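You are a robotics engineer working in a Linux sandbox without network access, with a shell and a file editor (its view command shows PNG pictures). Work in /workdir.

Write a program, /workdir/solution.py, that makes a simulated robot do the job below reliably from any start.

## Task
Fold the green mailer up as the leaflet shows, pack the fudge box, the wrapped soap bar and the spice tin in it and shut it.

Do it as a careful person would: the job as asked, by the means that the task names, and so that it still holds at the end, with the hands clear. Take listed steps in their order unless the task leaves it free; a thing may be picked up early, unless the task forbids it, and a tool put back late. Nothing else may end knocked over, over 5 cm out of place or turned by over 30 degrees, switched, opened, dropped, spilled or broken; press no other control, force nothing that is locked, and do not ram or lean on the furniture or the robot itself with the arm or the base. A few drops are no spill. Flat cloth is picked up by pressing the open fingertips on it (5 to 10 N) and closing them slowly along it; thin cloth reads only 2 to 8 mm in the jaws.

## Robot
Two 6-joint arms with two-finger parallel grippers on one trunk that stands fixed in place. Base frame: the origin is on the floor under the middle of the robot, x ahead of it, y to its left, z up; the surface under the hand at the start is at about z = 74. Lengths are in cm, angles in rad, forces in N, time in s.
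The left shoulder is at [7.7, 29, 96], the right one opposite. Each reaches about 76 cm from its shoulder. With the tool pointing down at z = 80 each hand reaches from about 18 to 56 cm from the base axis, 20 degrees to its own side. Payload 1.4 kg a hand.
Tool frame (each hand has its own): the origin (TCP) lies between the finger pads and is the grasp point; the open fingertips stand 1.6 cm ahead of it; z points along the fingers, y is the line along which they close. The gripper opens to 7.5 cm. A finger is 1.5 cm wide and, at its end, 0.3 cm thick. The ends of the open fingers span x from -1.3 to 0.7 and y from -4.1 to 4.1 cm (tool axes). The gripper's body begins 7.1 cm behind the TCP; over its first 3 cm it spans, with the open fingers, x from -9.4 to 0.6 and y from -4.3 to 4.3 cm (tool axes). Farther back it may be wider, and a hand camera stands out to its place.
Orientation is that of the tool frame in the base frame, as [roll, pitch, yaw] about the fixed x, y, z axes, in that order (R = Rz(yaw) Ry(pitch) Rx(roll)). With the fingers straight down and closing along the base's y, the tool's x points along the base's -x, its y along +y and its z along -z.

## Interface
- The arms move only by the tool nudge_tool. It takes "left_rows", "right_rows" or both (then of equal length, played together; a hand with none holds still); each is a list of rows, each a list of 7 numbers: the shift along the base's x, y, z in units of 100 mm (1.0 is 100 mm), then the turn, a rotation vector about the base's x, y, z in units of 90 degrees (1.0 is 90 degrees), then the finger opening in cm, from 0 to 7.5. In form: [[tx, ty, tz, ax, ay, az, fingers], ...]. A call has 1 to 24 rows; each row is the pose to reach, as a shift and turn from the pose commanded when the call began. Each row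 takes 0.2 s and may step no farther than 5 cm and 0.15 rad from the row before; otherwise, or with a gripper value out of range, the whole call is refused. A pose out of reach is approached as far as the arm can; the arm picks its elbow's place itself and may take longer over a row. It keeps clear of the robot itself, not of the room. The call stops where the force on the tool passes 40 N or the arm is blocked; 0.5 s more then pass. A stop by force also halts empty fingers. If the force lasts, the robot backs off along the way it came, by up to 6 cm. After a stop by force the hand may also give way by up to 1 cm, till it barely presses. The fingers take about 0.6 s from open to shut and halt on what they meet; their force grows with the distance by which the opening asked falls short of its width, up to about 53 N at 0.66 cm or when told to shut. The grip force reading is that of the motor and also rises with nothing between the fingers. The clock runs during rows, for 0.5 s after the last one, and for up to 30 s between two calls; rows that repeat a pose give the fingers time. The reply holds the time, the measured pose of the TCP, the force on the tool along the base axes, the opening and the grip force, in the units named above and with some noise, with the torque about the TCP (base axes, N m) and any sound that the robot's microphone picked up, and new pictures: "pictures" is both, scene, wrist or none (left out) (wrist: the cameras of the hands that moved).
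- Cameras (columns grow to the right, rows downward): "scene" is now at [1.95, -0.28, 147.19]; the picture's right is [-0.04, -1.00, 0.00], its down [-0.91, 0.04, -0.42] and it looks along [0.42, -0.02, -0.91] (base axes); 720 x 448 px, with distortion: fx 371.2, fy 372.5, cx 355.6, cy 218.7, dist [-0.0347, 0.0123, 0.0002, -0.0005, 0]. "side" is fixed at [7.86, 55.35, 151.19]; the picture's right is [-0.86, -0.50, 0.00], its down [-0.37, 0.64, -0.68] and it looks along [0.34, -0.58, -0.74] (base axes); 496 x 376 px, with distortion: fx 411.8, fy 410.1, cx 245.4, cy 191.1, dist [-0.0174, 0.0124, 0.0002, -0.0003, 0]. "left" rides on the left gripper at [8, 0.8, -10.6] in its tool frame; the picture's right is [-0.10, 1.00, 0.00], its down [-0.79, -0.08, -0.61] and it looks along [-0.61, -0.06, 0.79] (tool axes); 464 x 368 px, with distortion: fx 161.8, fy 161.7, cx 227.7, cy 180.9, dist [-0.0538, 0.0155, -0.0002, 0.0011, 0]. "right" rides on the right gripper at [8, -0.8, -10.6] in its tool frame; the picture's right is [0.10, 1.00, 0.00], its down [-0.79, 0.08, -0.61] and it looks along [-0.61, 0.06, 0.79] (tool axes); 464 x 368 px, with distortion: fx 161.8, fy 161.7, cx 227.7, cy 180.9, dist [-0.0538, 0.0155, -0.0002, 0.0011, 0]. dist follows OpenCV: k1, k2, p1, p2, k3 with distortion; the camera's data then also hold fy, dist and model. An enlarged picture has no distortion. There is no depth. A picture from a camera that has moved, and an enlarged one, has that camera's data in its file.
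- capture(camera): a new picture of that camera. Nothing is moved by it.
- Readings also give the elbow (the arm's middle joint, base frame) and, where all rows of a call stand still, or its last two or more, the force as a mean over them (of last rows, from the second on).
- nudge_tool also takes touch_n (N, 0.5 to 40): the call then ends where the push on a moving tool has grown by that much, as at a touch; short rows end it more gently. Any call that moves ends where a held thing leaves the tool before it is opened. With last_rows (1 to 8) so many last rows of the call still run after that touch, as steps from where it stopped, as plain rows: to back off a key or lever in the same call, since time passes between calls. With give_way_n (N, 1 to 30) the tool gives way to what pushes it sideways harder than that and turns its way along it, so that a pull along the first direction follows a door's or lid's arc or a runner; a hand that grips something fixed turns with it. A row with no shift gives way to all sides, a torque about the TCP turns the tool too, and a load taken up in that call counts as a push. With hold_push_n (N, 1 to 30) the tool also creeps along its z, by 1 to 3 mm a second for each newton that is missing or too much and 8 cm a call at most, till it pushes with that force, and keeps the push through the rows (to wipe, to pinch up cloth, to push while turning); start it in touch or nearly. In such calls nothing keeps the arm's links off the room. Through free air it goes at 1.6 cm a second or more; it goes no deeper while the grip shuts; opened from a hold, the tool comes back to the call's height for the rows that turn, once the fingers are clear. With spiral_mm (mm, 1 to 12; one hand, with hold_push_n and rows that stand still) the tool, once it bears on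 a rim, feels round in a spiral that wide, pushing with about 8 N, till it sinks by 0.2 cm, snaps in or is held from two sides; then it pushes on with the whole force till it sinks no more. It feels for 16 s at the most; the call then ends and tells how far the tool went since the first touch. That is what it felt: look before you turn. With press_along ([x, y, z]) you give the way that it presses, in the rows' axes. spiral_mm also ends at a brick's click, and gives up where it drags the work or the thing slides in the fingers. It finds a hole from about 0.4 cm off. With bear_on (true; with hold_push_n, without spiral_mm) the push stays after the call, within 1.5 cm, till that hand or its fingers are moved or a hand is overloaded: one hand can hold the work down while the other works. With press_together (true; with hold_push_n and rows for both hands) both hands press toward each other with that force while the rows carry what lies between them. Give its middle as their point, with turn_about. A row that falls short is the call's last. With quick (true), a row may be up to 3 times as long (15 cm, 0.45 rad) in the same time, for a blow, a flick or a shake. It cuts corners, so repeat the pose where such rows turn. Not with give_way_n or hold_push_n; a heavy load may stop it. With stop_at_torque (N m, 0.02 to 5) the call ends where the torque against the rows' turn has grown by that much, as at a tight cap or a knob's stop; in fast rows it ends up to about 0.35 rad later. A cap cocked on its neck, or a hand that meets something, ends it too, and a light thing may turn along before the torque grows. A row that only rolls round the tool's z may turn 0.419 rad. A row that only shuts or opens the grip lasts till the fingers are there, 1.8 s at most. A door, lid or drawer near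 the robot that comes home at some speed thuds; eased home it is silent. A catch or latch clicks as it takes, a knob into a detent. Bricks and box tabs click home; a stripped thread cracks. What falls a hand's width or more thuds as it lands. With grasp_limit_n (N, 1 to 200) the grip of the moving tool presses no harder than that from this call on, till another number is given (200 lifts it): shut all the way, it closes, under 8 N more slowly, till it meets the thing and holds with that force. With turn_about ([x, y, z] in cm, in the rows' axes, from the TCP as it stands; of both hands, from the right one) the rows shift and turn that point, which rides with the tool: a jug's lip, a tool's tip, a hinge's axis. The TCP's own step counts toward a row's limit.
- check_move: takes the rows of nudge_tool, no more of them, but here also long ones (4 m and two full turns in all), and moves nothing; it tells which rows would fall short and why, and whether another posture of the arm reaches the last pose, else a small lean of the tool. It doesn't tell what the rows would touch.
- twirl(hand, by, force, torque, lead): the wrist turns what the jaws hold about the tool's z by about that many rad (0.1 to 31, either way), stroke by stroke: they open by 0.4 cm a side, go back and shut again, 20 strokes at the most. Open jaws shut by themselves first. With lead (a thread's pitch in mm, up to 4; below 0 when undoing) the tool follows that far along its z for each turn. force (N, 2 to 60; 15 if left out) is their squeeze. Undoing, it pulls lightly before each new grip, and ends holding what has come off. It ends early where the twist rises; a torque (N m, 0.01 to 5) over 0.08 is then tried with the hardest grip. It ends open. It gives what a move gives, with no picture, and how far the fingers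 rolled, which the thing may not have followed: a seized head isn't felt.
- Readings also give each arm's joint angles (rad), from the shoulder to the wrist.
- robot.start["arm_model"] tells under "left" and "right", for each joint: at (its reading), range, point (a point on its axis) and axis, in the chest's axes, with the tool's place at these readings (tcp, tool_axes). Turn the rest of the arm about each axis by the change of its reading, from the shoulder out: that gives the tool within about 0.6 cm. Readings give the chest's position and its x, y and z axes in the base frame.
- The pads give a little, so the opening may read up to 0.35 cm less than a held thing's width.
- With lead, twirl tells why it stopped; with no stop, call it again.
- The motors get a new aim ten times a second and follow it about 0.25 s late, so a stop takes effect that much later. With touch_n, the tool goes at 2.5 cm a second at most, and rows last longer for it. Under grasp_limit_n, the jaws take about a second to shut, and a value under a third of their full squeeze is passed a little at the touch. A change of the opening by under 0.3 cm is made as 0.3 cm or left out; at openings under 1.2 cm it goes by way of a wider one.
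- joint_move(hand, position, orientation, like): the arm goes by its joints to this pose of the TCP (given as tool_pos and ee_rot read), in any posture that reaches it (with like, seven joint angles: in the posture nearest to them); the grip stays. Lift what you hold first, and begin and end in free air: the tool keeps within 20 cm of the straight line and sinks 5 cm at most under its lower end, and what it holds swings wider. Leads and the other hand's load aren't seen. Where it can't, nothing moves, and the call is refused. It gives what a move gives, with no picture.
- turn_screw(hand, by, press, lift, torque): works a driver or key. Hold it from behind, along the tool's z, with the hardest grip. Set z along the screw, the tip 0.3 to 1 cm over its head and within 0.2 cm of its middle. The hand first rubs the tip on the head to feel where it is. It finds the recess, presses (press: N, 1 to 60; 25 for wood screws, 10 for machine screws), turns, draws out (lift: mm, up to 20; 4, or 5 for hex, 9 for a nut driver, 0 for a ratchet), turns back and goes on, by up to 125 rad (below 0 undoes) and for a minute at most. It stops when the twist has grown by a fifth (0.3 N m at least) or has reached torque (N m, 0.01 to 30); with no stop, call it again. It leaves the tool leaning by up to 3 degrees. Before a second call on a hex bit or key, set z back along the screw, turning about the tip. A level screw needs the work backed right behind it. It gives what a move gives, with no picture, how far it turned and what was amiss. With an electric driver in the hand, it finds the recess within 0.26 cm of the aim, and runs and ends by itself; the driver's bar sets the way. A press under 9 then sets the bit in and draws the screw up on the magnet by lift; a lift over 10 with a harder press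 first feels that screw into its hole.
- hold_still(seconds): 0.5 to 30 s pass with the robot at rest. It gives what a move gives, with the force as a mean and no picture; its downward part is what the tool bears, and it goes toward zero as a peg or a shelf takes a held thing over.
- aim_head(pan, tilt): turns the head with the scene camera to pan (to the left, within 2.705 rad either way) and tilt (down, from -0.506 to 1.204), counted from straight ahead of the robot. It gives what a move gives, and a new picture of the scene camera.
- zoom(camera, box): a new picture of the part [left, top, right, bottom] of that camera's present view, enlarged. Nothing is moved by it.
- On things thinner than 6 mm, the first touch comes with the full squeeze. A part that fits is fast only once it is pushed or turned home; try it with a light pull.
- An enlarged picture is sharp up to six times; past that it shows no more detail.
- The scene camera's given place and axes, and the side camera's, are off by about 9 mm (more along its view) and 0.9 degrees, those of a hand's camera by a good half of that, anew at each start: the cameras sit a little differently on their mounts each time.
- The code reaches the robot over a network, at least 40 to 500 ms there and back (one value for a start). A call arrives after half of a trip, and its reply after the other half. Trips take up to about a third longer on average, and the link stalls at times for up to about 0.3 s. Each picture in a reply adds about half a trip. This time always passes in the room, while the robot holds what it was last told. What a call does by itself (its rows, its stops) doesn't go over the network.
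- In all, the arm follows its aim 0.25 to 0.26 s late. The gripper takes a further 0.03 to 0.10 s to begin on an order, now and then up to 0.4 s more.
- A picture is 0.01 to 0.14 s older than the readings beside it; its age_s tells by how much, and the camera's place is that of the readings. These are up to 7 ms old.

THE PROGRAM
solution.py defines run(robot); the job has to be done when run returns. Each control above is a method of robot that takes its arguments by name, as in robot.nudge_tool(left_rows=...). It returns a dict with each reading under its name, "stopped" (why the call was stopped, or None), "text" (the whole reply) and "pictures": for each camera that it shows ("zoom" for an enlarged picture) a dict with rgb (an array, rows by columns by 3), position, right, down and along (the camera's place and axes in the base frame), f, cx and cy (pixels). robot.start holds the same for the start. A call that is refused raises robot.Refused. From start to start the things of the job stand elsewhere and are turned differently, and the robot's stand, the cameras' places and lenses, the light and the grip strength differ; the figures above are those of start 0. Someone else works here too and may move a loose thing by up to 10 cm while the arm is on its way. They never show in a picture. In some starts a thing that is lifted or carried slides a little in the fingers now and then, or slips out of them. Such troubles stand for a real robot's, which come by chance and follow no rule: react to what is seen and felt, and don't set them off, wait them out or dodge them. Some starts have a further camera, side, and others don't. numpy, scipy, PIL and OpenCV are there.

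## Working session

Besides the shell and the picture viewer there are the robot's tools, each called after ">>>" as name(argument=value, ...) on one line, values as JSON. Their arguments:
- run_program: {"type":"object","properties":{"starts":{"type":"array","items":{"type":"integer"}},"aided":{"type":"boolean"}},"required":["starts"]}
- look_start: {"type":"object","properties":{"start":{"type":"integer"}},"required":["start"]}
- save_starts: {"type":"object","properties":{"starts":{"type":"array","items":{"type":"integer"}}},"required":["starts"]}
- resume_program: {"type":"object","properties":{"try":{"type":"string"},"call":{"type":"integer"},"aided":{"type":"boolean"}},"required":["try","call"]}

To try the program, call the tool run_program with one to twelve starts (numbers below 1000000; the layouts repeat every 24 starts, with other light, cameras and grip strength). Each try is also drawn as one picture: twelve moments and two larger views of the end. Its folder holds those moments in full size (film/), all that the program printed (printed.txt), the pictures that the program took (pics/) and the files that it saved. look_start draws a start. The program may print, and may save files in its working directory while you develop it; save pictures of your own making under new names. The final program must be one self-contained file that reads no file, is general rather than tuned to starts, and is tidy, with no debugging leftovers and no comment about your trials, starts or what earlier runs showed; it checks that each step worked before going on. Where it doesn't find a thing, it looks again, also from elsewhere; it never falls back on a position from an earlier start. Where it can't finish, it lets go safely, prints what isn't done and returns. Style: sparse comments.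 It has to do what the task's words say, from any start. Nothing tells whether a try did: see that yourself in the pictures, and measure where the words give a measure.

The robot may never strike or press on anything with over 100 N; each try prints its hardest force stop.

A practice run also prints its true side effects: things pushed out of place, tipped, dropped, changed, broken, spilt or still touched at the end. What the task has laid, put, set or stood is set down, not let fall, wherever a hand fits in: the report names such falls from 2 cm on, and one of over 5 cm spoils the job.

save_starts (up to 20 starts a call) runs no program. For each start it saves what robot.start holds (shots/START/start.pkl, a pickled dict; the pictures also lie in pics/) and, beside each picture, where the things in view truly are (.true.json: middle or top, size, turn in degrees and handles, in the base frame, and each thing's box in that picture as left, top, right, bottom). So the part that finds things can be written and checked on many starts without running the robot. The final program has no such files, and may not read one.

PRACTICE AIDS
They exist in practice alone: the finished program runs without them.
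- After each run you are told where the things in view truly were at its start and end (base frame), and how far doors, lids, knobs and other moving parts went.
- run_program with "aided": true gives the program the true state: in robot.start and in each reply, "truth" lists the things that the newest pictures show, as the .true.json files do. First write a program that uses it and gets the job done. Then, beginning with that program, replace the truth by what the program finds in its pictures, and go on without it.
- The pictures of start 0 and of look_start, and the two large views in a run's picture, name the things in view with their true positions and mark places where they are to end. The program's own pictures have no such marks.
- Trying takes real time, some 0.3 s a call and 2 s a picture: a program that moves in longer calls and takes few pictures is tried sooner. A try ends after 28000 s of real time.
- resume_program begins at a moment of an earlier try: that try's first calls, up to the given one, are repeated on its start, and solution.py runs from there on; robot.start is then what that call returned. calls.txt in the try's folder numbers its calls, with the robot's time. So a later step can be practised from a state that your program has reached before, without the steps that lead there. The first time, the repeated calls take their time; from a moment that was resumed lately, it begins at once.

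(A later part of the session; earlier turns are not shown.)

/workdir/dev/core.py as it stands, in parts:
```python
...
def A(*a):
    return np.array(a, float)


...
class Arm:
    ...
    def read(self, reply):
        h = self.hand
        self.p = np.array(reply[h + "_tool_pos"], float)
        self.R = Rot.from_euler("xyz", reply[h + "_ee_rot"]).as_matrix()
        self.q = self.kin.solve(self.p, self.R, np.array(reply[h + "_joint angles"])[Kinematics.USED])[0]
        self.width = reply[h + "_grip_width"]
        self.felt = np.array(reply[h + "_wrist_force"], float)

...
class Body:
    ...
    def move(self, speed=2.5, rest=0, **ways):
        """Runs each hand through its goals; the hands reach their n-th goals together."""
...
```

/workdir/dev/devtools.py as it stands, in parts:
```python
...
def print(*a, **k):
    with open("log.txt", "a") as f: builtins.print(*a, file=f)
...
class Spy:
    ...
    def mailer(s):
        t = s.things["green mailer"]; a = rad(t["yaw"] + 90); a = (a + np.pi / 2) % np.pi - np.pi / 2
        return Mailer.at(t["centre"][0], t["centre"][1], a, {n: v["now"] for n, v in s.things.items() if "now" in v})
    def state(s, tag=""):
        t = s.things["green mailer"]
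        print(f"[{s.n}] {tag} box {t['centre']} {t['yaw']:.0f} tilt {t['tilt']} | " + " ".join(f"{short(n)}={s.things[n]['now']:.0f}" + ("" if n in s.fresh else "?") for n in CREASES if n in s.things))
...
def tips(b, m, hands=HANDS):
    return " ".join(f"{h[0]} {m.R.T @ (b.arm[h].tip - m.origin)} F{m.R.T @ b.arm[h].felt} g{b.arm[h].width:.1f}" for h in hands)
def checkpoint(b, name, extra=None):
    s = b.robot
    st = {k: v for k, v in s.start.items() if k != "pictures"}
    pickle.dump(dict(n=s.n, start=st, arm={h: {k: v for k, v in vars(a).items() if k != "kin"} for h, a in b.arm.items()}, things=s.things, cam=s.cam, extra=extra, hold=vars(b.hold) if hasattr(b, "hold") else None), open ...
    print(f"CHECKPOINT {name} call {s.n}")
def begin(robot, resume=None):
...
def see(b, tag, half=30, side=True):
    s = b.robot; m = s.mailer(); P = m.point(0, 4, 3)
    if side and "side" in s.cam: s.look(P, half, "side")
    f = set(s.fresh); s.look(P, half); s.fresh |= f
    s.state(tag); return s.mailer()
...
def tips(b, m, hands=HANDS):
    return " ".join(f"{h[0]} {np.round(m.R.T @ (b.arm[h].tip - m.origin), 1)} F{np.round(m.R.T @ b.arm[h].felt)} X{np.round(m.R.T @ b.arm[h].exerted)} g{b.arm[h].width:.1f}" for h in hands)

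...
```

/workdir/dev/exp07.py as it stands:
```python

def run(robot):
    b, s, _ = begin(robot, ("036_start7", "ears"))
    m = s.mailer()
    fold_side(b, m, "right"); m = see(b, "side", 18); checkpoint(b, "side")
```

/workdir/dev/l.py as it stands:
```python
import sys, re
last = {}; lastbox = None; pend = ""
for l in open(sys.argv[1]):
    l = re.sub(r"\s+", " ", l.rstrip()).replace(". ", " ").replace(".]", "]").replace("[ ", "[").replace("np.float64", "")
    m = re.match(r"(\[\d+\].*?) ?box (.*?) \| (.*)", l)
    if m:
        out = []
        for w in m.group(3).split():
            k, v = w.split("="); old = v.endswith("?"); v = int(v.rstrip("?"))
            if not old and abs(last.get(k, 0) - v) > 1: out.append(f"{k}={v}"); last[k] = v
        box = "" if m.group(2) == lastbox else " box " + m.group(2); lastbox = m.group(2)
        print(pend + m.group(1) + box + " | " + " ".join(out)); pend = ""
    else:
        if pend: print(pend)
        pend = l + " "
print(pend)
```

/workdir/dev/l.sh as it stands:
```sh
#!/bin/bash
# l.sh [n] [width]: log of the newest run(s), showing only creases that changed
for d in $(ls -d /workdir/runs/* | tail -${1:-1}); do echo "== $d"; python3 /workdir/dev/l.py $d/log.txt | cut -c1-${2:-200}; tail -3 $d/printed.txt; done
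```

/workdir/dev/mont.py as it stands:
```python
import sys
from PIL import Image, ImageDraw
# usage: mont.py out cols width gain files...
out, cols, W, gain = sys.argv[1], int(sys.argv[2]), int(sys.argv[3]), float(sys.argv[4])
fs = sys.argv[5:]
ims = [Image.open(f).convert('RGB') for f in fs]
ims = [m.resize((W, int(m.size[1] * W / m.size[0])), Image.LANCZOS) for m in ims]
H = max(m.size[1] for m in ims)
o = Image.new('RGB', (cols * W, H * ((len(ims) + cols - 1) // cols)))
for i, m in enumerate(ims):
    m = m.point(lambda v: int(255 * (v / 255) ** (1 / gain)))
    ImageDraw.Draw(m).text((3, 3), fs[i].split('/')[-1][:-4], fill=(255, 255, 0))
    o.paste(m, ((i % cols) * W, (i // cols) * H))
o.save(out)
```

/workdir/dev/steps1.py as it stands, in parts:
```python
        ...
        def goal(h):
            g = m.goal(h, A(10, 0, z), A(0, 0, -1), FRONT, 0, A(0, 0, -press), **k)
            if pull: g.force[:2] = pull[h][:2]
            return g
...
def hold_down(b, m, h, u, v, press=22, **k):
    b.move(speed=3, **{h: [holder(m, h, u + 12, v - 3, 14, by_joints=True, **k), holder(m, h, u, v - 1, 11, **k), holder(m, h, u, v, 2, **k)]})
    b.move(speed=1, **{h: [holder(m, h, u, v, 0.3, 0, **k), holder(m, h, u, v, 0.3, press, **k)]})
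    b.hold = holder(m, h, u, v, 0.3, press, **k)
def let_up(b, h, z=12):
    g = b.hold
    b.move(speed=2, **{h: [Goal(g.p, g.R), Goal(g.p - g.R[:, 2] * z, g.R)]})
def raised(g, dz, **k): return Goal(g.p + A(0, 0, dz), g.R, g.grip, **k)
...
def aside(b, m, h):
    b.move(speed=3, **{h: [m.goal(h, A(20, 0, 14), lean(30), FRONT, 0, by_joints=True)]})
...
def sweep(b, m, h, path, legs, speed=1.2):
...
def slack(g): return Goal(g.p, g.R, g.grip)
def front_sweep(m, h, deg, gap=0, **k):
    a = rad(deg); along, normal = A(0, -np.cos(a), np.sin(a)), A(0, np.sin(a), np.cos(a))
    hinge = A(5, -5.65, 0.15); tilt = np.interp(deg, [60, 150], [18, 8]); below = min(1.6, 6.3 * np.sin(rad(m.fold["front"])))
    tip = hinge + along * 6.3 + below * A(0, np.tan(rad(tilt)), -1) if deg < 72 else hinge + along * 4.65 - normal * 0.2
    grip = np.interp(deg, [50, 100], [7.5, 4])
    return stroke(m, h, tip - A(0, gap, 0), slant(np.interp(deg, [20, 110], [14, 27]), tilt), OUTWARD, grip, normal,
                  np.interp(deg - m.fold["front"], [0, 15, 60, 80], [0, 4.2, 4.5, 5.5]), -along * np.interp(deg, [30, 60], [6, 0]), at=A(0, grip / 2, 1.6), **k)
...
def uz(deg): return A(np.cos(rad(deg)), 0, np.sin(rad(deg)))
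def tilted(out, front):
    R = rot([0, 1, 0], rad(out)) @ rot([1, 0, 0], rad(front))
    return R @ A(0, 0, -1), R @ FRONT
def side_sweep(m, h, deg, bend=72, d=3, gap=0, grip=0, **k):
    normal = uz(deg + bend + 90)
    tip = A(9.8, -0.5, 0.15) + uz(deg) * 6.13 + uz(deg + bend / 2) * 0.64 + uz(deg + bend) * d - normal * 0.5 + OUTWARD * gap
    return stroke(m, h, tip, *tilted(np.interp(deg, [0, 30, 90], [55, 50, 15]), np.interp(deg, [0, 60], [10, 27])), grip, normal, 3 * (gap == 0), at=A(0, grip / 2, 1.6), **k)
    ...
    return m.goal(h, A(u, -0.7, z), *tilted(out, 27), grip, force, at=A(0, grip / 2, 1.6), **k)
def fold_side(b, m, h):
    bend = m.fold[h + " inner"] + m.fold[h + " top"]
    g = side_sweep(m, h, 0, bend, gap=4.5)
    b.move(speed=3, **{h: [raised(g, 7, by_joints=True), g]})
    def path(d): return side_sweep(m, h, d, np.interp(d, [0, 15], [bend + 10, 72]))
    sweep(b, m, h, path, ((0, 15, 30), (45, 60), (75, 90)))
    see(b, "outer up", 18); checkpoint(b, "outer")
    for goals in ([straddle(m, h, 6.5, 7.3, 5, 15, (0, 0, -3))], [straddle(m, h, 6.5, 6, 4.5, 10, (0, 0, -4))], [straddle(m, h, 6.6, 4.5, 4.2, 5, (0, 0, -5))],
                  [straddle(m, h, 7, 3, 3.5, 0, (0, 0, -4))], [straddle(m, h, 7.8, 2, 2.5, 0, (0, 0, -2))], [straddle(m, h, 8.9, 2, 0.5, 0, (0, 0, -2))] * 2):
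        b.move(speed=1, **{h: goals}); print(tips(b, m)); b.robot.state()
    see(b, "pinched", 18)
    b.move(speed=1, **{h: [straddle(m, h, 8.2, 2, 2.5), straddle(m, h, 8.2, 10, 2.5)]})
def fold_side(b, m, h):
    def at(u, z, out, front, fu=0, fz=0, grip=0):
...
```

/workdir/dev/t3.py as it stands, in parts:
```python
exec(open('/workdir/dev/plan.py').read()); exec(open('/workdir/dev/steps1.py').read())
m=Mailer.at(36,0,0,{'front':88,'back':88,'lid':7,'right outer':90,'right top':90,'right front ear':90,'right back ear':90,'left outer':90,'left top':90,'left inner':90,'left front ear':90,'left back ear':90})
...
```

```bash
cd /workdir && dev/l.sh 1 260
```

```text
== /workdir/runs/037_start7
l [-5.6 -1 0.2] F[-1 -2 25] X[1 1 -20] g0.0 r [17.5 -1 1.4] F[2 2 -2] X[-2 1 0] g0.0 [117] box [37.3, -0.6, 74.1] -85 tilt 0 | front=64 back=57 RT=3 RI=46 RFE=82 RBE=74
l [-5.6 -1 0.2] F[-1 -2 25] X[1 1 -20] g0.0 r [16.7 -1 3 ] F[5 1 -2] X[-4 1 -0] g0.0 [118] | RO=18
l [-5.6 -1 0.2] F[-1 -2 26] X[1 1 -20] g0.0 r [14.7 -0.5 5.5] F[3 2 -1] X[-3 0 -0] g0.0 [119] | RO=47
l [-5.6 -1 0.2] F[-2 -1 24] X[1 1 -20] g0.0 r [11.9 -1 7.1] F[2 1 -0] X[-1 1 0] g0.0 [120] | RO=74 RI=43 RBE=80
l [-5.6 -1 0.2] F[0 -2 25] X[1 1 -20] g0.0 r [6.9 -1 7.6] F[2 -2 2] X[-1 0 -2] g0.0 [121] | RO=97 RT=7 RI=61 RFE=105 RBE=102
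[123] outer up | 
CHECKPOINT outer call 123 
l [-5.6 -1 0.2] F[-2 -0 26] X[1 1 -20] g0.0 r [7 -0.9 7.6] F[-2 -3 12] X[3 2 -6] g5.0 [124] | RO=79 RT=13 RI=93 RFE=84 RBE=83
l [-5.6 -1 0.2] F[-1 -2 24] X[1 1 -20] g0.0 r [7 -0.9 7.2] F[0 -7 16] X[-0 5 -14] g4.6 [125] box [37.4, -0.6, 74.1] -85 tilt 0 | RT=11 RI=95
l [-5.6 -1 0.2] F[-1 -2 24] X[0 1 -20] g0.0 r [5.9 -0.8 6.8] F[-2 -8 22] X[1 7 -19] g4.2 [126] | RO=92 RT=8 RFE=94 RBE=97
l [-5.6 -0.9 0.2] F[-0 -1 24] X[0 1 -20] g0.0 r [5.5 -0.8 6.1] F[-0 -12 26] X[1 9 -22] g3.5 [127] | back=60 RO=98 RT=16 RI=86 RFE=109 RBE=106
l [-5.6 -0.9 0.2] F[-1 -1 24] X[0 1 -20] g0.0 r [6 -0.8 5.7] F[-2 -15 33] X[-1 12 -27] g2.4 [128] | RT=18
l [-5.6 -0.9 0.2] F[-2 -2 25] X[0 1 -19] g0.0 r [6.6 -0.6 5.5] F[1 -14 30] X[-1 11 -26] g0.5 [129] | RT=20 RI=83
[131] pinched | RBE=108
[134] side | RO=70 RT=10 RI=66 RFE=82 RBE=78
CHECKPOINT side call 134 
```

```bash
cd /workdir && python3 - <<'E'
s=open('dev/steps1.py').read()
i=s.rindex("def fold_side")
s=s[:s.index("def side_sweep")]+'''def fold_side(b, m, h):
    def at(u, z, out, front, fu=0, fz=0, grip=0):
        return m.goal(h, A(u, -0.6, z), *tilted(out, front), grip, A(fu, 0, fz), at=A(0, grip / 2, 1.6))
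    g = at(22.5, 1.4, 50, 5)
    b.move(speed=3, **{h: [raised(g, 7, by_joints=True), g]})
    for leg in ([(17.6, 1.4, 52, 5, -1.5, 0.5), (16.5, 2.8, 52, 10, -2, 1.5), (14.75, 5.1, 48, 15, -1.5, 1.5)], [(12.3, 6.9, 42, 22, -2, 0.7, 3), (9.8, 8, 30, 26, -2, 0, 5)], [(7, 7.6, 15, 27, -1, -2, 5)]):
        b.move(speed=1, **{h: [at(*p) for p in leg]}); print(tips(b, m)); b.robot.state()
    see(b, "outer up", 18); checkpoint(b, "outer")
    for leg in ([(6.5, 6, 10, 27, 0, -3, 4.5)], [(6.6, 4.5, 5, 27, 0, -4, 4.2)], [(7, 3, 0, 27, 0, -3, 3.5)], [(7.8, 2, 0, 27, 0, -2, 2.5)], [(8.9, 2, 0, 27, 0, -2, 0.5)] * 3):
        b.move(speed=1, **{h: [at(*p) for p in leg]}); print(tips(b, m)); b.robot.state()
    see(b, "pinched", 18)
    b.move(speed=1, **{h: [at(8.2, 2, 0, 27, grip=2.5), at(8.2, 10, 0, 27, grip=2.5)]})
'''
open('dev/steps1.py','w').write(s)
E
cat dev/core.py dev/devtools.py dev/steps1.py dev/exp07.py > solution.py
```

```text
(no output)
```

>>> resume_program(try="036_start7", call=115, aided=true)

```text
start 7: the program crashed; ended at 240 s after 12 calls; force stops 1, the hardest at 44 N; side effects: gift box is still touched; gift box right inner is still touched; picture: runs/038_start7/film.png
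truly, at the start (base frame, cm): green mailer middle [36.7, -3.3, 74.1], turned -53.0 degrees; fudge box middle [35.0, -34.4, 75.0], turned -104.0 degrees; green mailer inside top [37.0, -3.1, 74.3], turned -53.0 degrees; wrapped soap bar middle [49.4, -33.0, 75.0], turned -94.0 degrees; spice tin middle [44.8, 30.7, 75.0], turned -104.0 degrees; green mailer right front ear middle [37.0, -18.1, 74.1], turned to -0.0 degrees (shut 90.0, open 0.0); green mailer front wall middle [29.7, -8.5, 74.1], turned to 0.0 degrees (shut 90.0, open 0.0); green mailer right outer wall middle [44.4, -13.7, 74.1], turned to -0.0 degrees (shut 90.0, open 0.0); green mailer right wall top middle [46.4, -16.4, 74.1], turned to 0.0 degrees (shut 90.0, open 0.0); green mailer left outer wall middle [28.9, 7.0, 74.1], turned to -0.0 degrees (shut 90.0, open 0.0); green mailer left wall top middle [26.9, 9.7, 74.1], turned to 0.0 degrees (shut 90.0, open 0.0); green mailer right inner wall middle [48.4, -19.1, 74.1], turned to 0.0 degrees (shut 90.0, open 0.0); green mailer left front ear middle [22.6, 1.2, 74.1], turned to -0.0 degrees (shut 90.0, open 0.0); green mailer left inner wall middle [24.9, 12.4, 74.1], turned to 0.0 degrees (shut 90.0, open 0.0); green mailer left back ear middle [36.3, 11.4, 74.1], turned to 0.0 degrees (shut 90.0, open 0.0); green mailer back wall middle [43.6, 1.9, 74.1], turned to -0.0 degrees (shut 90.0, open 0.0)
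truly, at the end (base frame, cm): green mailer middle [37.4, -0.6, 74.1], turned -85.0 degrees; fudge box middle [35.0, -34.4, 75.0], turned -104.0 degrees; green mailer inside top [37.8, -0.5, 74.3], turned -85.0 degrees; wrapped soap bar middle [49.4, -33.0, 75.0], turned -94.0 degrees; spice tin middle [44.8, 30.7, 75.0], turned -104.0 degrees; green mailer right inner wall middle [38.0, -8.2, 80.7], turned to 89.1 degrees (shut 90.0, open 0.0); green mailer right wall top middle [38.3, -11.2, 80.5], turned to 12.2 degrees (shut 90.0, open 0.0); green mailer right outer wall middle [38.2, -10.8, 77.2], turned to 82.2 degrees (shut 90.0, open 0.0); green mailer right front ear middle [33.5, -10.6, 77.9], turned to 85.6 degrees (shut 90.0, open 0.0); green mailer left outer wall middle [36.3, 12.3, 74.1], turned to -0.0 degrees (shut 90.0, open 0.0); green mailer right back ear middle [43.3, -9.3, 78.0], turned to 96.2 degrees (shut 90.0, open 0.0); green mailer left front ear middle [29.4, 10.8, 76.8], turned to -0.7 degrees (shut 90.0, open 0.0); green mailer front wall middle [30.4, -1.2, 76.9], turned to 63.8 degrees (shut 90.0, open 0.0); green mailer left back ear middle [43.6, 12.0, 76.6], turned to -0.8 degrees (shut 90.0, open 0.0); green mailer left wall top middle [36.0, 15.7, 74.2], turned to 1.4 degrees (shut 90.0, open 0.0); green mailer back wall middle [44.7, 0.0, 76.7], turned to 56.3 degrees (shut 90.0, open 0.0)
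truly, parts that move: green mailer right front ear turns from 90 (shut) to 0 (open) degrees: -0 at the start, -0 to 85.6 on the way, 85.6 at the end; green mailer front wall turns from 90 (shut) to 0 (open) degrees: 0 at the start, 0 to 63.8 on the way, 63.8 at the end; green mailer right outer wall turns from 90 (shut) to 0 (open) degrees: -0 at the start, -0 to 82.3 on the way, 82.2 at the end; green mailer right wall top turns from 90 (shut) to 0 (open) degrees: 0 at the start, 0 to 12.2 on the way, 12.2 at the end; green mailer left outer wall turns from 90 (shut) to 0 (open) degrees: -0 at the start, -0 to -0 on the way, -0 at the end; green mailer left wall top turns from 90 (shut) to 0 (open) degrees: 0 at the start, 0 to 1.4 on the way, 1.4 at the end; green mailer right inner wall turns from 90 (shut) to 0 (open) degrees: 0 at the start, 0 to 92.6 on the way, 89.1 at the end; green mailer left front ear turns from 90 (shut) to 0 (open) degrees: -0 at the start, -0.8 to -0 on the way, -0.7 at the end
Traceback (most recent call last):
  File "solution.py", line 621, in run
    fold_side(b, m, "right"); m = see(b, "side", 18); checkpoint(b, "side")
    ~~~~~~~~~^^^^^^^^^^^^^^^
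  File "solution.py", line 614, in fold_side
    b.move(speed=1, **{h: [at(*p) for p in leg]}); print(tips(b, m)); b.robot.state()
    ~~~~~~^^^^^^^^^^^^^^^^^^^^^^^^^^^^^^^^^^^^^^^
  File "solution.py", line 195, in move
    return self.send({h: r + r[-1:] * rest for h, r in rows.items()}, **options)
           ~~~~~~~~~^^^^^^^^^^^^^^^^^^^^^^^^^^^^^^^^^^^^^^^^^^^^^^^^^^^^^^^^^^^^
  File "solution.py", line 421, in _strict
    see(b, "ABORT"); raise RuntimeError("stopped")
                     ^^^^^^^^^^^^^^^^^^^^^^^^^^^^^
RuntimeError: stopped
```

```bash
cd /workdir && dev/l.sh 1 260; python3 dev/mont.py pics/m.png 2 640 1.5 $(ls runs/038_start7/pics/*.png | tail -6)
```

```text
== /workdir/runs/038_start7
l [-5.6 -1 0.2] F[-2 -2 25] X[1 1 -20] g0.0 r [14.8 -0.4 5.5] F[3 2 -1] X[-3 0 -0] g0.0 [117] box [37.3, -0.6, 74.1] -85 tilt 0 | front=64 back=57 RO=19 RT=12 RI=90 RFE=82 RBE=74
l [-5.6 -1 0.2] F[-1 -3 25] X[1 1 -20] g0.0 r [11.5 -0.7 7.3] F[3 1 1] X[-3 2 -3] g5.1 [118] | RO=53 RI=86
l [-5.6 -1 0.2] F[-1 -1 24] X[1 1 -20] g0.0 r [9.7 -0.6 7.3] F[3 -4 6] X[-2 1 -5] g5.1 [119] | RO=67 RI=89
[121] outer up | RO=64 RI=93
CHECKPOINT outer call 121 
l [-5.6 -1 0.2] F[-1 -2 24] X[1 1 -20] g0.0 r [9.6 -0.6 6.9] F[5 -8 17] X[-4 5 -16] g4.6 [122] | RO=70 RBE=81
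l [-5.6 -1 0.2] F[-1 -2 25] X[1 1 -20] g0.0 r [9.2 -0.5 6.7] F[3 -10 25] X[-4 8 -24] g4.3 [123] box [37.4, -0.6, 74.1] -85 tilt 0 | RO=75 RT=10 RBE=87
l [-5.6 -0.9 0.2] F[-1 -2 25] X[1 1 -20] g0.0 r [8.9 -0.5 6.3] F[2 -13 30] X[-3 11 -28] g3.6 [124] | RO=81 RI=90 RFE=85 RBE=95
 >>[125] stopped in row 2 (right hand): the force on the tool passed its limit at 44 N (the readings are from after the stop); the commanded pose is now the measured one [127] ABORT | RT=12

    see(b, "ABORT"); raise RuntimeError("stopped")
                     ^^^^^^^^^^^^^^^^^^^^^^^^^^^^^
RuntimeError: stopped
```

View /workdir/pics/m.png

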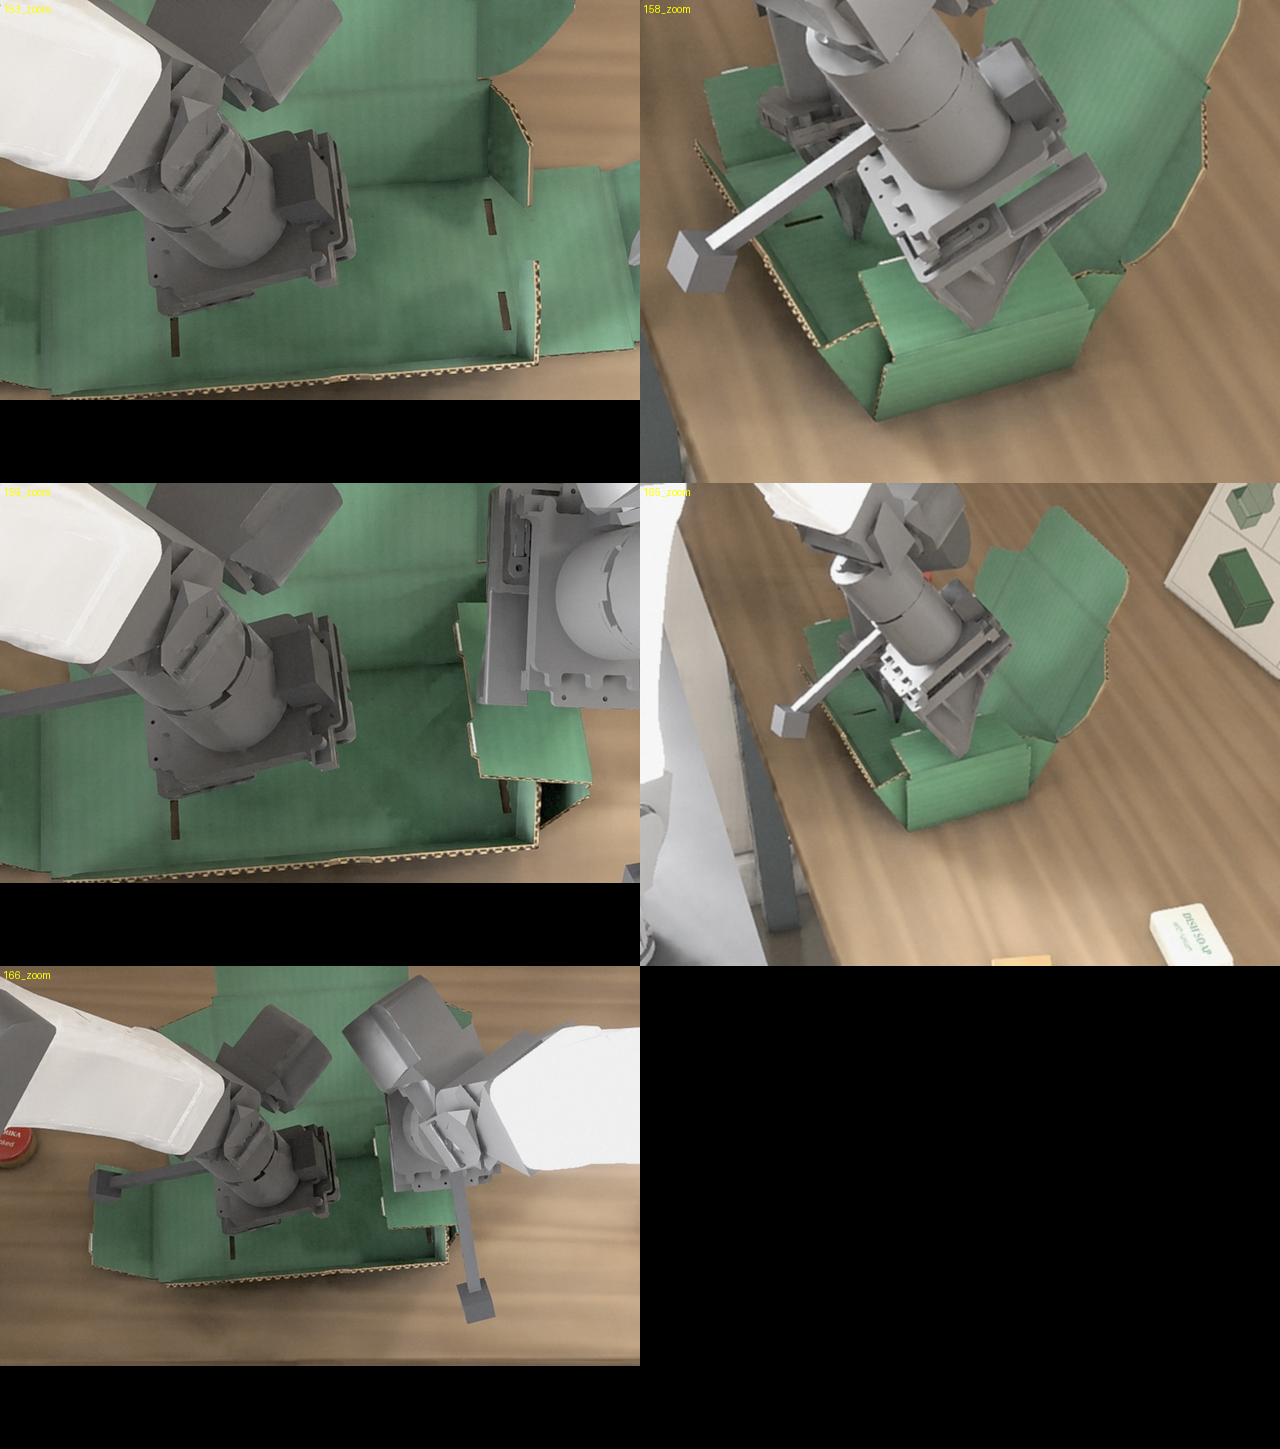

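```bash
cd /workdir && python3 - <<'E'
s=open('dev/steps1.py').read()
s=s[:s.index("def fold_side")]+'''def lift_side(b, m, h):
    def at(deg, slope, d, grip, need=0):
        tip = A(9.8, 0, 0.15) + uz(deg) * 6.77 + uz(slope) * d
        return m.goal(h, tip, *tilted(90 - slope, 25), grip, uz(deg + 90) * need)
    g = at(0, 48, 8, 5)
    b.move(speed=3, **{h: [raised(g, 5, by_joints=True), g]})
    b.move(speed=1.5, rest=3, **{h: [at(0, 48, 2.3, 5), at(0, 48, 2.3, 2), at(0, 48, 2.3, 0)]}); print(tips(b, m)); b.robot.state()
    b.move(speed=1.5, **{h: [at(d, s, 2.3, 0, 2) for d, s in ((10, 50), (30, 60), (50, 70), (70, 82), (92, 92))]}); print(tips(b, m)); b.robot.state()
    b.move(speed=2, **{h: [at(70, 82, 2.3, 0), at(50, 75, 2.3, 0), at(50, 75, 2.3, 4), at(50, 75, 8, 4.5)]}); print(tips(b, m)); b.robot.state()
def fold_side(b, m, h):
    def at(u, z, out, grip, fu=0, fz=0):
        return m.goal(h, A(u, -0.6, z), *tilted(out, 27), grip, A(fu, 0, fz), at=A(0, -grip / 2, 1.6))
    b.move(speed=3, **{h: [at(23, 9, 40, 4.5), at(20.5, 3.5, 55, 4.5)]})
    for leg in ([(13.2, 3.4, 55, 4.5, -1.5, 0)], [(11.5, 4.4, 42, 4.5, -2, -1)], [(10.1, 4.6, 28, 4.5, -2, -2)], [(10.1, 4, 10, 4.5, -1, -4)], [(10.1, 3, 3, 3.8, 0, -4)], [(10.1, 2.2, 0, 2.5, 0, -3)], [(10.1, 2.2, 0, 0.5, 0, -2)] * 3):
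        b.move(speed=1, **{h: [at(*p) for p in leg]}); print(tips(b, m)); b.robot.state()
    see(b, "pinched", 18); checkpoint(b, "pinched")
    b.move(speed=1, **{h: [at(10.8, 2.2, 0, 2.5), at(10.8, 10, 0, 2.5)]})
'''
open('dev/steps1.py','w').write(s)
E
sed -i 's/    fold_side(b, m, "right")/    lift_side(b, m, "right"); checkpoint(b, "lifted"); fold_side(b, m, "right")/' dev/exp07.py
cat dev/core.py dev/devtools.py dev/steps1.py dev/exp07.py > solution.py
```

```text
(no output)
```

>>> resume_program(try="036_start7", call=115, aided=true)

```text
start 7: the program crashed; ended at 228 s after 4 calls; force stops 1, the hardest at 40 N; side effects: gift box is still touched; picture: runs/039_start7/film.png
truly, at the start (base frame, cm): green mailer middle [36.7, -3.3, 74.1], turned -53.0 degrees; fudge box middle [35.0, -34.4, 75.0], turned -104.0 degrees; green mailer inside top [37.0, -3.1, 74.3], turned -53.0 degrees; wrapped soap bar middle [49.4, -33.0, 75.0], turned -94.0 degrees; spice tin middle [44.8, 30.7, 75.0], turned -104.0 degrees; green mailer right front ear middle [37.0, -18.1, 74.1], turned to -0.0 degrees (shut 90.0, open 0.0); green mailer front wall middle [29.7, -8.5, 74.1], turned to 0.0 degrees (shut 90.0, open 0.0); green mailer right outer wall middle [44.4, -13.7, 74.1], turned to -0.0 degrees (shut 90.0, open 0.0); green mailer right wall top middle [46.4, -16.4, 74.1], turned to 0.0 degrees (shut 90.0, open 0.0); green mailer left outer wall middle [28.9, 7.0, 74.1], turned to -0.0 degrees (shut 90.0, open 0.0); green mailer left wall top middle [26.9, 9.7, 74.1], turned to 0.0 degrees (shut 90.0, open 0.0); green mailer right inner wall middle [48.4, -19.1, 74.1], turned to 0.0 degrees (shut 90.0, open 0.0); green mailer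 left front ear middle [22.6, 1.2, 74.1], turned to -0.0 degrees (shut 90.0, open 0.0); green mailer left inner wall middle [24.9, 12.4, 74.1], turned to 0.0 degrees (shut 90.0, open 0.0); green mailer left back ear middle [36.3, 11.4, 74.1], turned to 0.0 degrees (shut 90.0, open 0.0); green mailer back wall middle [43.6, 1.9, 74.1], turned to -0.0 degrees (shut 90.0, open 0.0)
truly, at the end (base frame, cm): green mailer middle [37.3, -0.6, 74.1], turned -85.0 degrees; fudge box middle [35.0, -34.4, 75.0], turned -104.0 degrees; wrapped soap bar middle [49.4, -33.0, 75.0], turned -94.0 degrees; spice tin middle [44.8, 30.7, 75.0], turned -104.0 degrees; green mailer right inner wall middle [38.9, -19.4, 76.1], turned to 39.6 degrees (shut 90.0, open 0.0); green mailer right wall top middle [38.7, -16.8, 74.2], turned to 0.8 degrees (shut 90.0, open 0.0); green mailer left outer wall middle [36.3, 12.3, 74.1], turned to 0.0 degrees (shut 90.0, open 0.0); green mailer right outer wall middle [38.4, -13.4, 74.1], turned to -0.0 degrees (shut 90.0, open 0.0); green mailer left front ear middle [29.4, 10.8, 76.8], turned to -0.8 degrees (shut 90.0, open 0.0); green mailer front wall middle [30.4, -1.2, 76.9], turned to 63.8 degrees (shut 90.0, open 0.0); green mailer left back ear middle [43.6, 12.0, 76.6], turned to -0.8 degrees (shut 90.0, open 0.0); green mailer left wall top middle [36.0, 15.6, 74.2], turned to 1.4 degrees (shut 90.0, open 0.0); green mailer right front ear middle [33.4, -10.8, 77.9], turned to 82.3 degrees (shut 90.0, open 0.0); green mailer back wall middle [44.7, 0.0, 76.7], turned to 56.6 degrees (shut 90.0, open 0.0); green mailer right back ear middle [43.4, -10.3, 77.9], turned to 74.3 degrees (shut 90.0, open 0.0); green mailer left inner wall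 middle [35.8, 18.3, 76.0], turned to 37.1 degrees (shut 90.0, open 0.0)
truly, parts that move: green mailer right front ear turns from 90 (shut) to 0 (open) degrees: -0 at the start, -0 to 82.3 on the way, 82.3 at the end; green mailer front wall turns from 90 (shut) to 0 (open) degrees: 0 at the start, 0 to 63.8 on the way, 63.8 at the end; green mailer right outer wall turns from 90 (shut) to 0 (open) degrees: -0 at the start, -0 to -0 on the way, -0 at the end; green mailer right wall top turns from 90 (shut) to 0 (open) degrees: 0 at the start, 0 to 0.8 on the way, 0.8 at the end; green mailer left outer wall turns from 90 (shut) to 0 (open) degrees: -0 at the start, -0 to -0 on the way, 0 at the end; green mailer left wall top turns from 90 (shut) to 0 (open) degrees: 0 at the start, 0 to 1.4 on the way, 1.4 at the end; green mailer right inner wall turns from 90 (shut) to 0 (open) degrees: 0 at the start, 0 to 39.6 on the way, 39.6 at the end; green mailer left front ear turns from 90 (shut) to 0 (open) degrees: -0 at the start, -0.8 to -0 on the way, -0.8 at the end
Traceback (most recent call last):
  File "solution.py", line 626, in run
    lift_side(b, m, "right"); checkpoint(b, "lifted"); fold_side(b, m, "right"); m = see(b, "side", 18); checkpoint(b, "side")
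    ~~~~~~~~~^^^^^^^^^^^^^^^
  File "solution.py", line 611, in lift_side
    b.move(speed=1.5, rest=3, **{h: [at(0, 48, 2.3, 5), at(0, 48, 2.3, 2), at(0, 48, 2.3, 0)]}); print(tips(b, m)); b.robot.state()
    ~~~~~~^^^^^^^^^^^^^^^^^^^^^^^^^^^^^^^^^^^^^^^^^^^^^^^^^^^^^^^^^^^^^^^^^^^^^^^^^^^^^^^^^^^^^
  File "solution.py", line 195, in move
    return self.send({h: r + r[-1:] * rest for h, r in rows.items()}, **options)
           ~~~~~~~~~^^^^^^^^^^^^^^^^^^^^^^^^^^^^^^^^^^^^^^^^^^^^^^^^^^^^^^^^^^^^
  File "solution.py", line 421, in _strict
    see(b, "ABORT"); raise RuntimeError("stopped")
                     ^^^^^^^^^^^^^^^^^^^^^^^^^^^^^
RuntimeError: stopped
```

```bash
cd /workdir && dev/l.sh 1 260; python3 dev/mont.py pics/m.png 2 560 1.5 $(ls runs/039_start7/pics/*.png | tail -4)
```

```text
== /workdir/runs/039_start7
 >>[117] stopped in row 4 (right hand): the force on the tool passed its limit at 40 N (the readings are from after the stop); the commanded pose is now the measured one [119] ABORT box [37.3, -0.6, 74.1] -85 tilt 0 | front=64 back=57 RI=40 RFE=82 RBE=74

    see(b, "ABORT"); raise RuntimeError("stopped")
                     ^^^^^^^^^^^^^^^^^^^^^^^^^^^^^
RuntimeError: stopped
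```

View /workdir/pics/m.png

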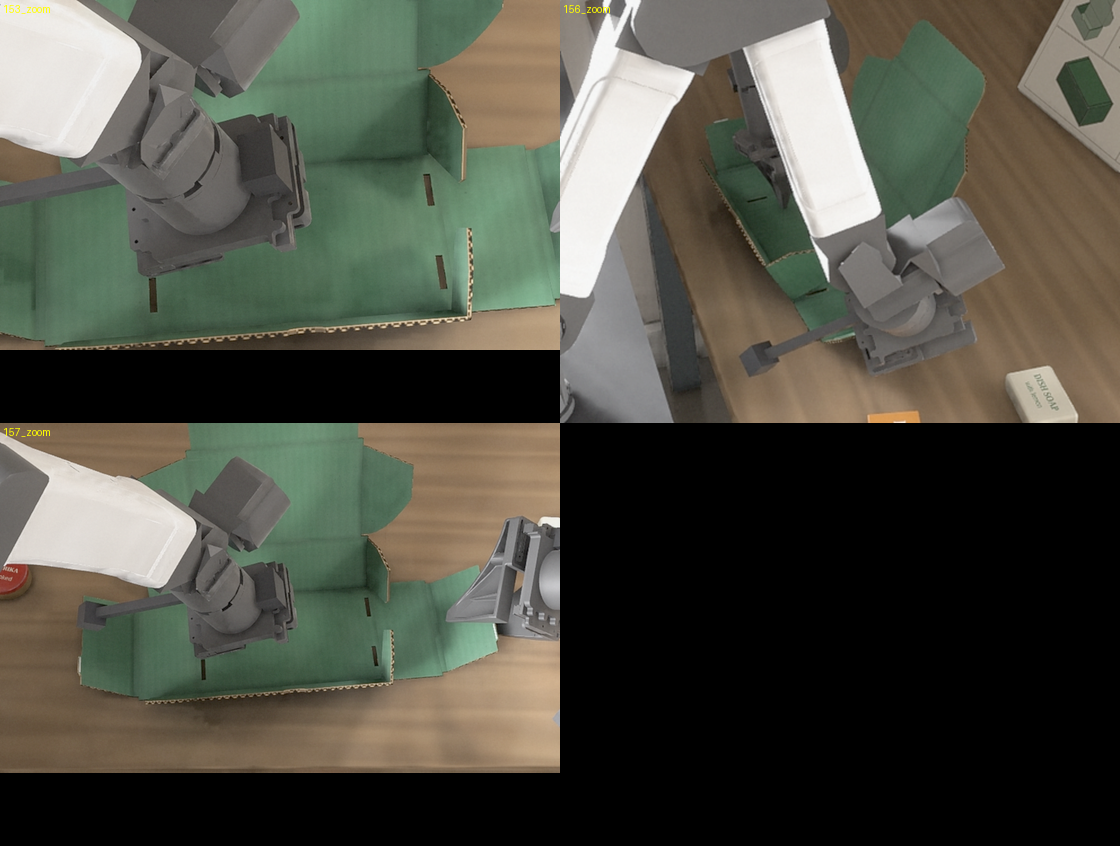

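```bash
cd /workdir && sed -i 's/\[at(0, 48, 2.3, 5), at(0, 48, 2.3, 2), at(0, 48, 2.3, 0)\]/[at(0, 46, 5, 4.5), at(0, 48, 2.8, 1.5), at(0, 48, 2.8, 0)]/; s/at(d, s, 2.3, 0, 2)/at(d, s, 2.8, 0, 2)/; s/at(70, 82, 2.3, 0), at(50, 75, 2.3, 0), at(50, 75, 2.3, 4)/at(70, 82, 2.8, 0), at(50, 75, 2.8, 0), at(50, 75, 2.8, 4)/; s/g = at(0, 48, 8, 5)/g = at(0, 44, 8, 5)/' dev/steps1.py
cat dev/core.py dev/devtools.py dev/steps1.py dev/exp07.py > solution.py
```

```text
(no output)
```

>>> resume_program(try="036_start7", call=115, aided=true)

```text
start 7: the program crashed; ended at 252 s after 17 calls; force stops 1, the hardest at 40 N; side effects: gift box is still touched; gift box right side is still touched; gift box right inner is still touched; picture: runs/040_start7/film.png
truly, at the start (base frame, cm): green mailer middle [36.7, -3.3, 74.1], turned -53.0 degrees; fudge box middle [35.0, -34.4, 75.0], turned -104.0 degrees; green mailer inside top [37.0, -3.1, 74.3], turned -53.0 degrees; wrapped soap bar middle [49.4, -33.0, 75.0], turned -94.0 degrees; spice tin middle [44.8, 30.7, 75.0], turned -104.0 degrees; green mailer right front ear middle [37.0, -18.1, 74.1], turned to -0.0 degrees (shut 90.0, open 0.0); green mailer front wall middle [29.7, -8.5, 74.1], turned to 0.0 degrees (shut 90.0, open 0.0); green mailer right outer wall middle [44.4, -13.7, 74.1], turned to -0.0 degrees (shut 90.0, open 0.0); green mailer right wall top middle [46.4, -16.4, 74.1], turned to 0.0 degrees (shut 90.0, open 0.0); green mailer left outer wall middle [28.9, 7.0, 74.1], turned to -0.0 degrees (shut 90.0, open 0.0); green mailer left wall top middle [26.9, 9.7, 74.1], turned to 0.0 degrees (shut 90.0, open 0.0); green mailer right inner wall middle [48.4, -19.1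, 74.1], turned to 0.0 degrees (shut 90.0, open 0.0); green mailer left front ear middle [22.6, 1.2, 74.1], turned to -0.0 degrees (shut 90.0, open 0.0); green mailer left inner wall middle [24.9, 12.4, 74.1], turned to 0.0 degrees (shut 90.0, open 0.0); green mailer left back ear middle [36.3, 11.4, 74.1], turned to 0.0 degrees (shut 90.0, open 0.0); green mailer back wall middle [43.6, 1.9, 74.1], turned to -0.0 degrees (shut 90.0, open 0.0)
truly, at the end (base frame, cm): green mailer middle [37.4, -0.6, 74.1], turned -85.0 degrees; fudge box middle [35.0, -34.4, 75.0], turned -104.0 degrees; green mailer inside top [37.8, -0.5, 74.3], turned -85.0 degrees; wrapped soap bar middle [49.4, -33.0, 75.0], turned -94.0 degrees; spice tin middle [44.8, 30.7, 75.0], turned -104.0 degrees; green mailer right wall top middle [38.1, -8.9, 80.4], turned to 6.6 degrees (shut 90.0, open 0.0); green mailer right inner wall middle [37.9, -5.9, 79.9], turned to 87.6 degrees (shut 90.0, open 0.0); green mailer right outer wall middle [38.2, -9.7, 77.1], turned to 102.6 degrees (shut 90.0, open 0.0); green mailer right front ear middle [32.8, -9.2, 77.7], turned to 121.8 degrees (shut 90.0, open 0.0); green mailer left outer wall middle [36.3, 12.3, 74.1], turned to 0.0 degrees (shut 90.0, open 0.0); green mailer right back ear middle [43.3, -8.5, 77.8], turned to 116.0 degrees (shut 90.0, open 0.0); green mailer left front ear middle [29.3, 10.8, 76.6], turned to -0.7 degrees (shut 90.0, open 0.0); green mailer front wall middle [30.2, -1.2, 76.8], turned to 59.4 degrees (shut 90.0, open 0.0); green mailer left back ear middle [43.5, 12.0, 76.6], turned to -0.8 degrees (shut 90.0, open 0.0); green mailer left wall top middle [36.0, 15.7, 74.2], turned to 1.4 degrees (shut 90.0, open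 0.0); green mailer back wall middle [44.6, 0.0, 76.8], turned to 58.9 degrees (shut 90.0, open 0.0)
truly, parts that move: green mailer right front ear turns from 90 (shut) to 0 (open) degrees: -0 at the start, -0 to 129.9 on the way, 121.8 at the end; green mailer front wall turns from 90 (shut) to 0 (open) degrees: 0 at the start, 0 to 63.8 on the way, 59.4 at the end; green mailer right outer wall turns from 90 (shut) to 0 (open) degrees: -0 at the start, -0 to 104.7 on the way, 102.6 at the end; green mailer right wall top turns from 90 (shut) to 0 (open) degrees: 0 at the start, -2.8 to 13.6 on the way, 6.6 at the end; green mailer left outer wall turns from 90 (shut) to 0 (open) degrees: -0 at the start, -0 to -0 on the way, 0 at the end; green mailer left wall top turns from 90 (shut) to 0 (open) degrees: 0 at the start, 0 to 1.4 on the way, 1.4 at the end; green mailer right inner wall turns from 90 (shut) to 0 (open) degrees: 0 at the start, 0 to 95.8 on the way, 87.6 at the end; green mailer left front ear turns from 90 (shut) to 0 (open) degrees: -0 at the start, -0.8 to -0 on the way, -0.7 at the end
Traceback (most recent call last):
  File "solution.py", line 626, in run
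    lift_side(b, m, "right"); checkpoint(b, "lifted"); fold_side(b, m, "right"); m = see(b, "side", 18); checkpoint(b, "side")
                                                       ~~~~~~~~~^^^^^^^^^^^^^^^
  File "solution.py", line 621, in fold_side
    b.move(speed=1, **{h: [at(10.8, 2.2, 0, 2.5), at(10.8, 10, 0, 2.5)]})
    ~~~~~~^^^^^^^^^^^^^^^^^^^^^^^^^^^^^^^^^^^^^^^^^^^^^^^^^^^^^^^^^^^^^^^
  File "solution.py", line 195, in move
    return self.send({h: r + r[-1:] * rest for h, r in rows.items()}, **options)
           ~~~~~~~~~^^^^^^^^^^^^^^^^^^^^^^^^^^^^^^^^^^^^^^^^^^^^^^^^^^^^^^^^^^^^
  File "solution.py", line 421, in _strict
    see(b, "ABORT"); raise RuntimeError("stopped")
                     ^^^^^^^^^^^^^^^^^^^^^^^^^^^^^
RuntimeError: stopped
```

```bash
cd /workdir && dev/l.sh 1 260; python3 dev/mont.py pics/m.png 2 560 1.5 $(ls runs/040_start7/pics/*.png | tail -4)
```

```text
== /workdir/runs/040_start7
l [-5.6 -1 0.2] F[-1 -2 25] X[1 1 -20] g0.0 r [18.4 -0.4 2.3] F[6 -1 7] X[-2 2 -2] g0.2 [117] box [37.4, -0.6, 74.1] -85 tilt 0 | front=64 back=57 RI=48 RFE=82 RBE=74
l [-5.6 -1 0.2] F[-1 -1 24] X[1 1 -20] g0.0 r [9.7 -0.4 9.6] F[3 -0 0] X[-2 1 -1] g0.2 [118] box [37.3, -0.6, 74.1] -85 tilt 0 | RO=90 RT=-2 RI=4 RFE=90 RBE=90
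l [-5.6 -1 0.2] F[-2 -2 24] X[1 1 -20] g0.0 r [16 0.3 13.2] F[-1 -1 -1] X[1 -0 0] g4.5 [119] | lid=5 LI=37 RO=43 RT=1 RI=27 RW=19
CHECKPOINT lifted call 119 
l [-5.6 -1 0.2] F[-1 -2 25] X[1 1 -20] g0.0 r [11.9 -0.9 5.4] F[1 -0 2] X[-4 2 -2] g4.5 [121] | RO=86 RI=30 RFE=87 RBE=87
l [-5.6 -1 0.2] F[-0 -2 24] X[1 1 -20] g0.0 r [9.7 -0.8 6 ] F[2 -1 1] X[-2 1 -2] g4.5 [122] | RO=101 RT=7 RI=40 RFE=116 RBE=109
l [-5.6 -1 0.2] F[-0 -0 26] X[1 1 -20] g0.0 r [7.6 -0.6 5.9] F[1 0 1] X[-1 -0 -1] g4.5 [123] | RO=103 RT=11 RI=66 RFE=127 RBE=118
l [-5.6 -1 0.2] F[-0 -2 24] X[1 1 -20] g0.0 r [7 -0.4 5.3] F[4 -4 10] X[-1 2 -9] g4.5 [124] | front=62 RO=105 RT=14 RI=76 RFE=130
l [-5.6 -1 0.2] F[-1 -1 24] X[1 1 -20] g0.0 r [6.9 -0.4 5.5] F[5 -9 22] X[-2 7 -20] g4.0 [125] | RT=12 RI=80
l [-5.6 -0.9 0.2] F[-1 -1 23] X[1 1 -20] g0.0 r [7.1 -0.5 5.2] F[7 -12 27] X[-2 9 -24] g3.6 [126] | front=60 RT=-2 RI=94 RBE=115
l [-5.6 -0.9 0.2] F[-2 -1 25] X[1 1 -20] g0.0 r [7.9 0 6 ] F[4 -11 26] X[-2 12 -28] g2.0 [127] box [37.4, -0.6, 74.1] -85 tilt 0 | RI=96 RFE=127
[129] pinched | 
CHECKPOINT pinched call 129 
 >>[130] stopped in row 2 (right hand): the force on the tool passed its limit at 40 N (the readings are from after the stop); the commanded pose is now the measured one [132] ABORT | back=59 RO=103 RT=7 RI=88 RFE=122

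    see(b, "ABORT"); raise RuntimeError("stopped")
                     ^^^^^^^^^^^^^^^^^^^^^^^^^^^^^
RuntimeError: stopped
```

View /workdir/pics/m.png

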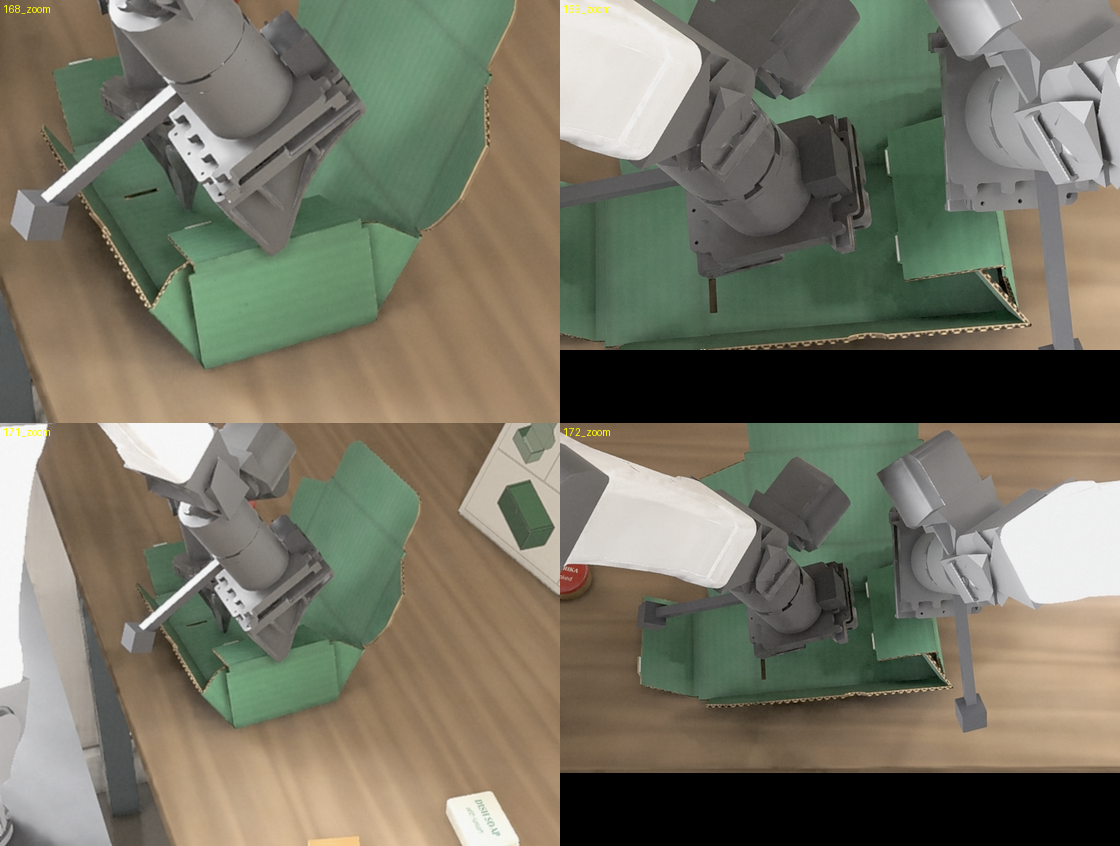

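```bash
cd /workdir && cat > dev/exp07.py <<'E'

def run(robot):
    b, s, _ = begin(robot, ("032_start7", "braked"))
    m = s.mailer()
    hold_down(b, m, "left", 4, 1.2, 28, tilt=(18, 0))
    m = see(b, "held", side=False); d0 = m.fold["front"]
    g = slack(front_sweep(m, "right", d0, 1.8))
    b.move(speed=3, right=[raised(g, 9, by_joints=True), g])
    sweep(b, m, "right", lambda d: front_sweep(m, "right", d), ((d0, 27, 38), (50, 62), (72, 85), (100, 115), (130, 142)), 1)
    checkpoint(b, "flat")
    let_up(b, "left"); aside(b, m, "left")
    for d, f in ((142, 10), (150, 14), (158, 19), (165, 25)):
        g = front_sweep(m, "right", d); g.force = g.normal * f
        b.move(speed=1, rest=2, right=[g]); print(d, f, tips(b, m, ["right"])); s.state()
    see(b, "front flat", 18)
    g = slack(front_sweep(m, "right", 80, 1.5))
    b.move(speed=2, right=[slack(front_sweep(m, "right", d)) for d in (150, 120, 90, 80)] + [g, raised(g, 8)])
    see(b, "front")
E
cat dev/core.py dev/devtools.py dev/steps1.py dev/exp07.py > solution.py
```

```text
(no output)
```

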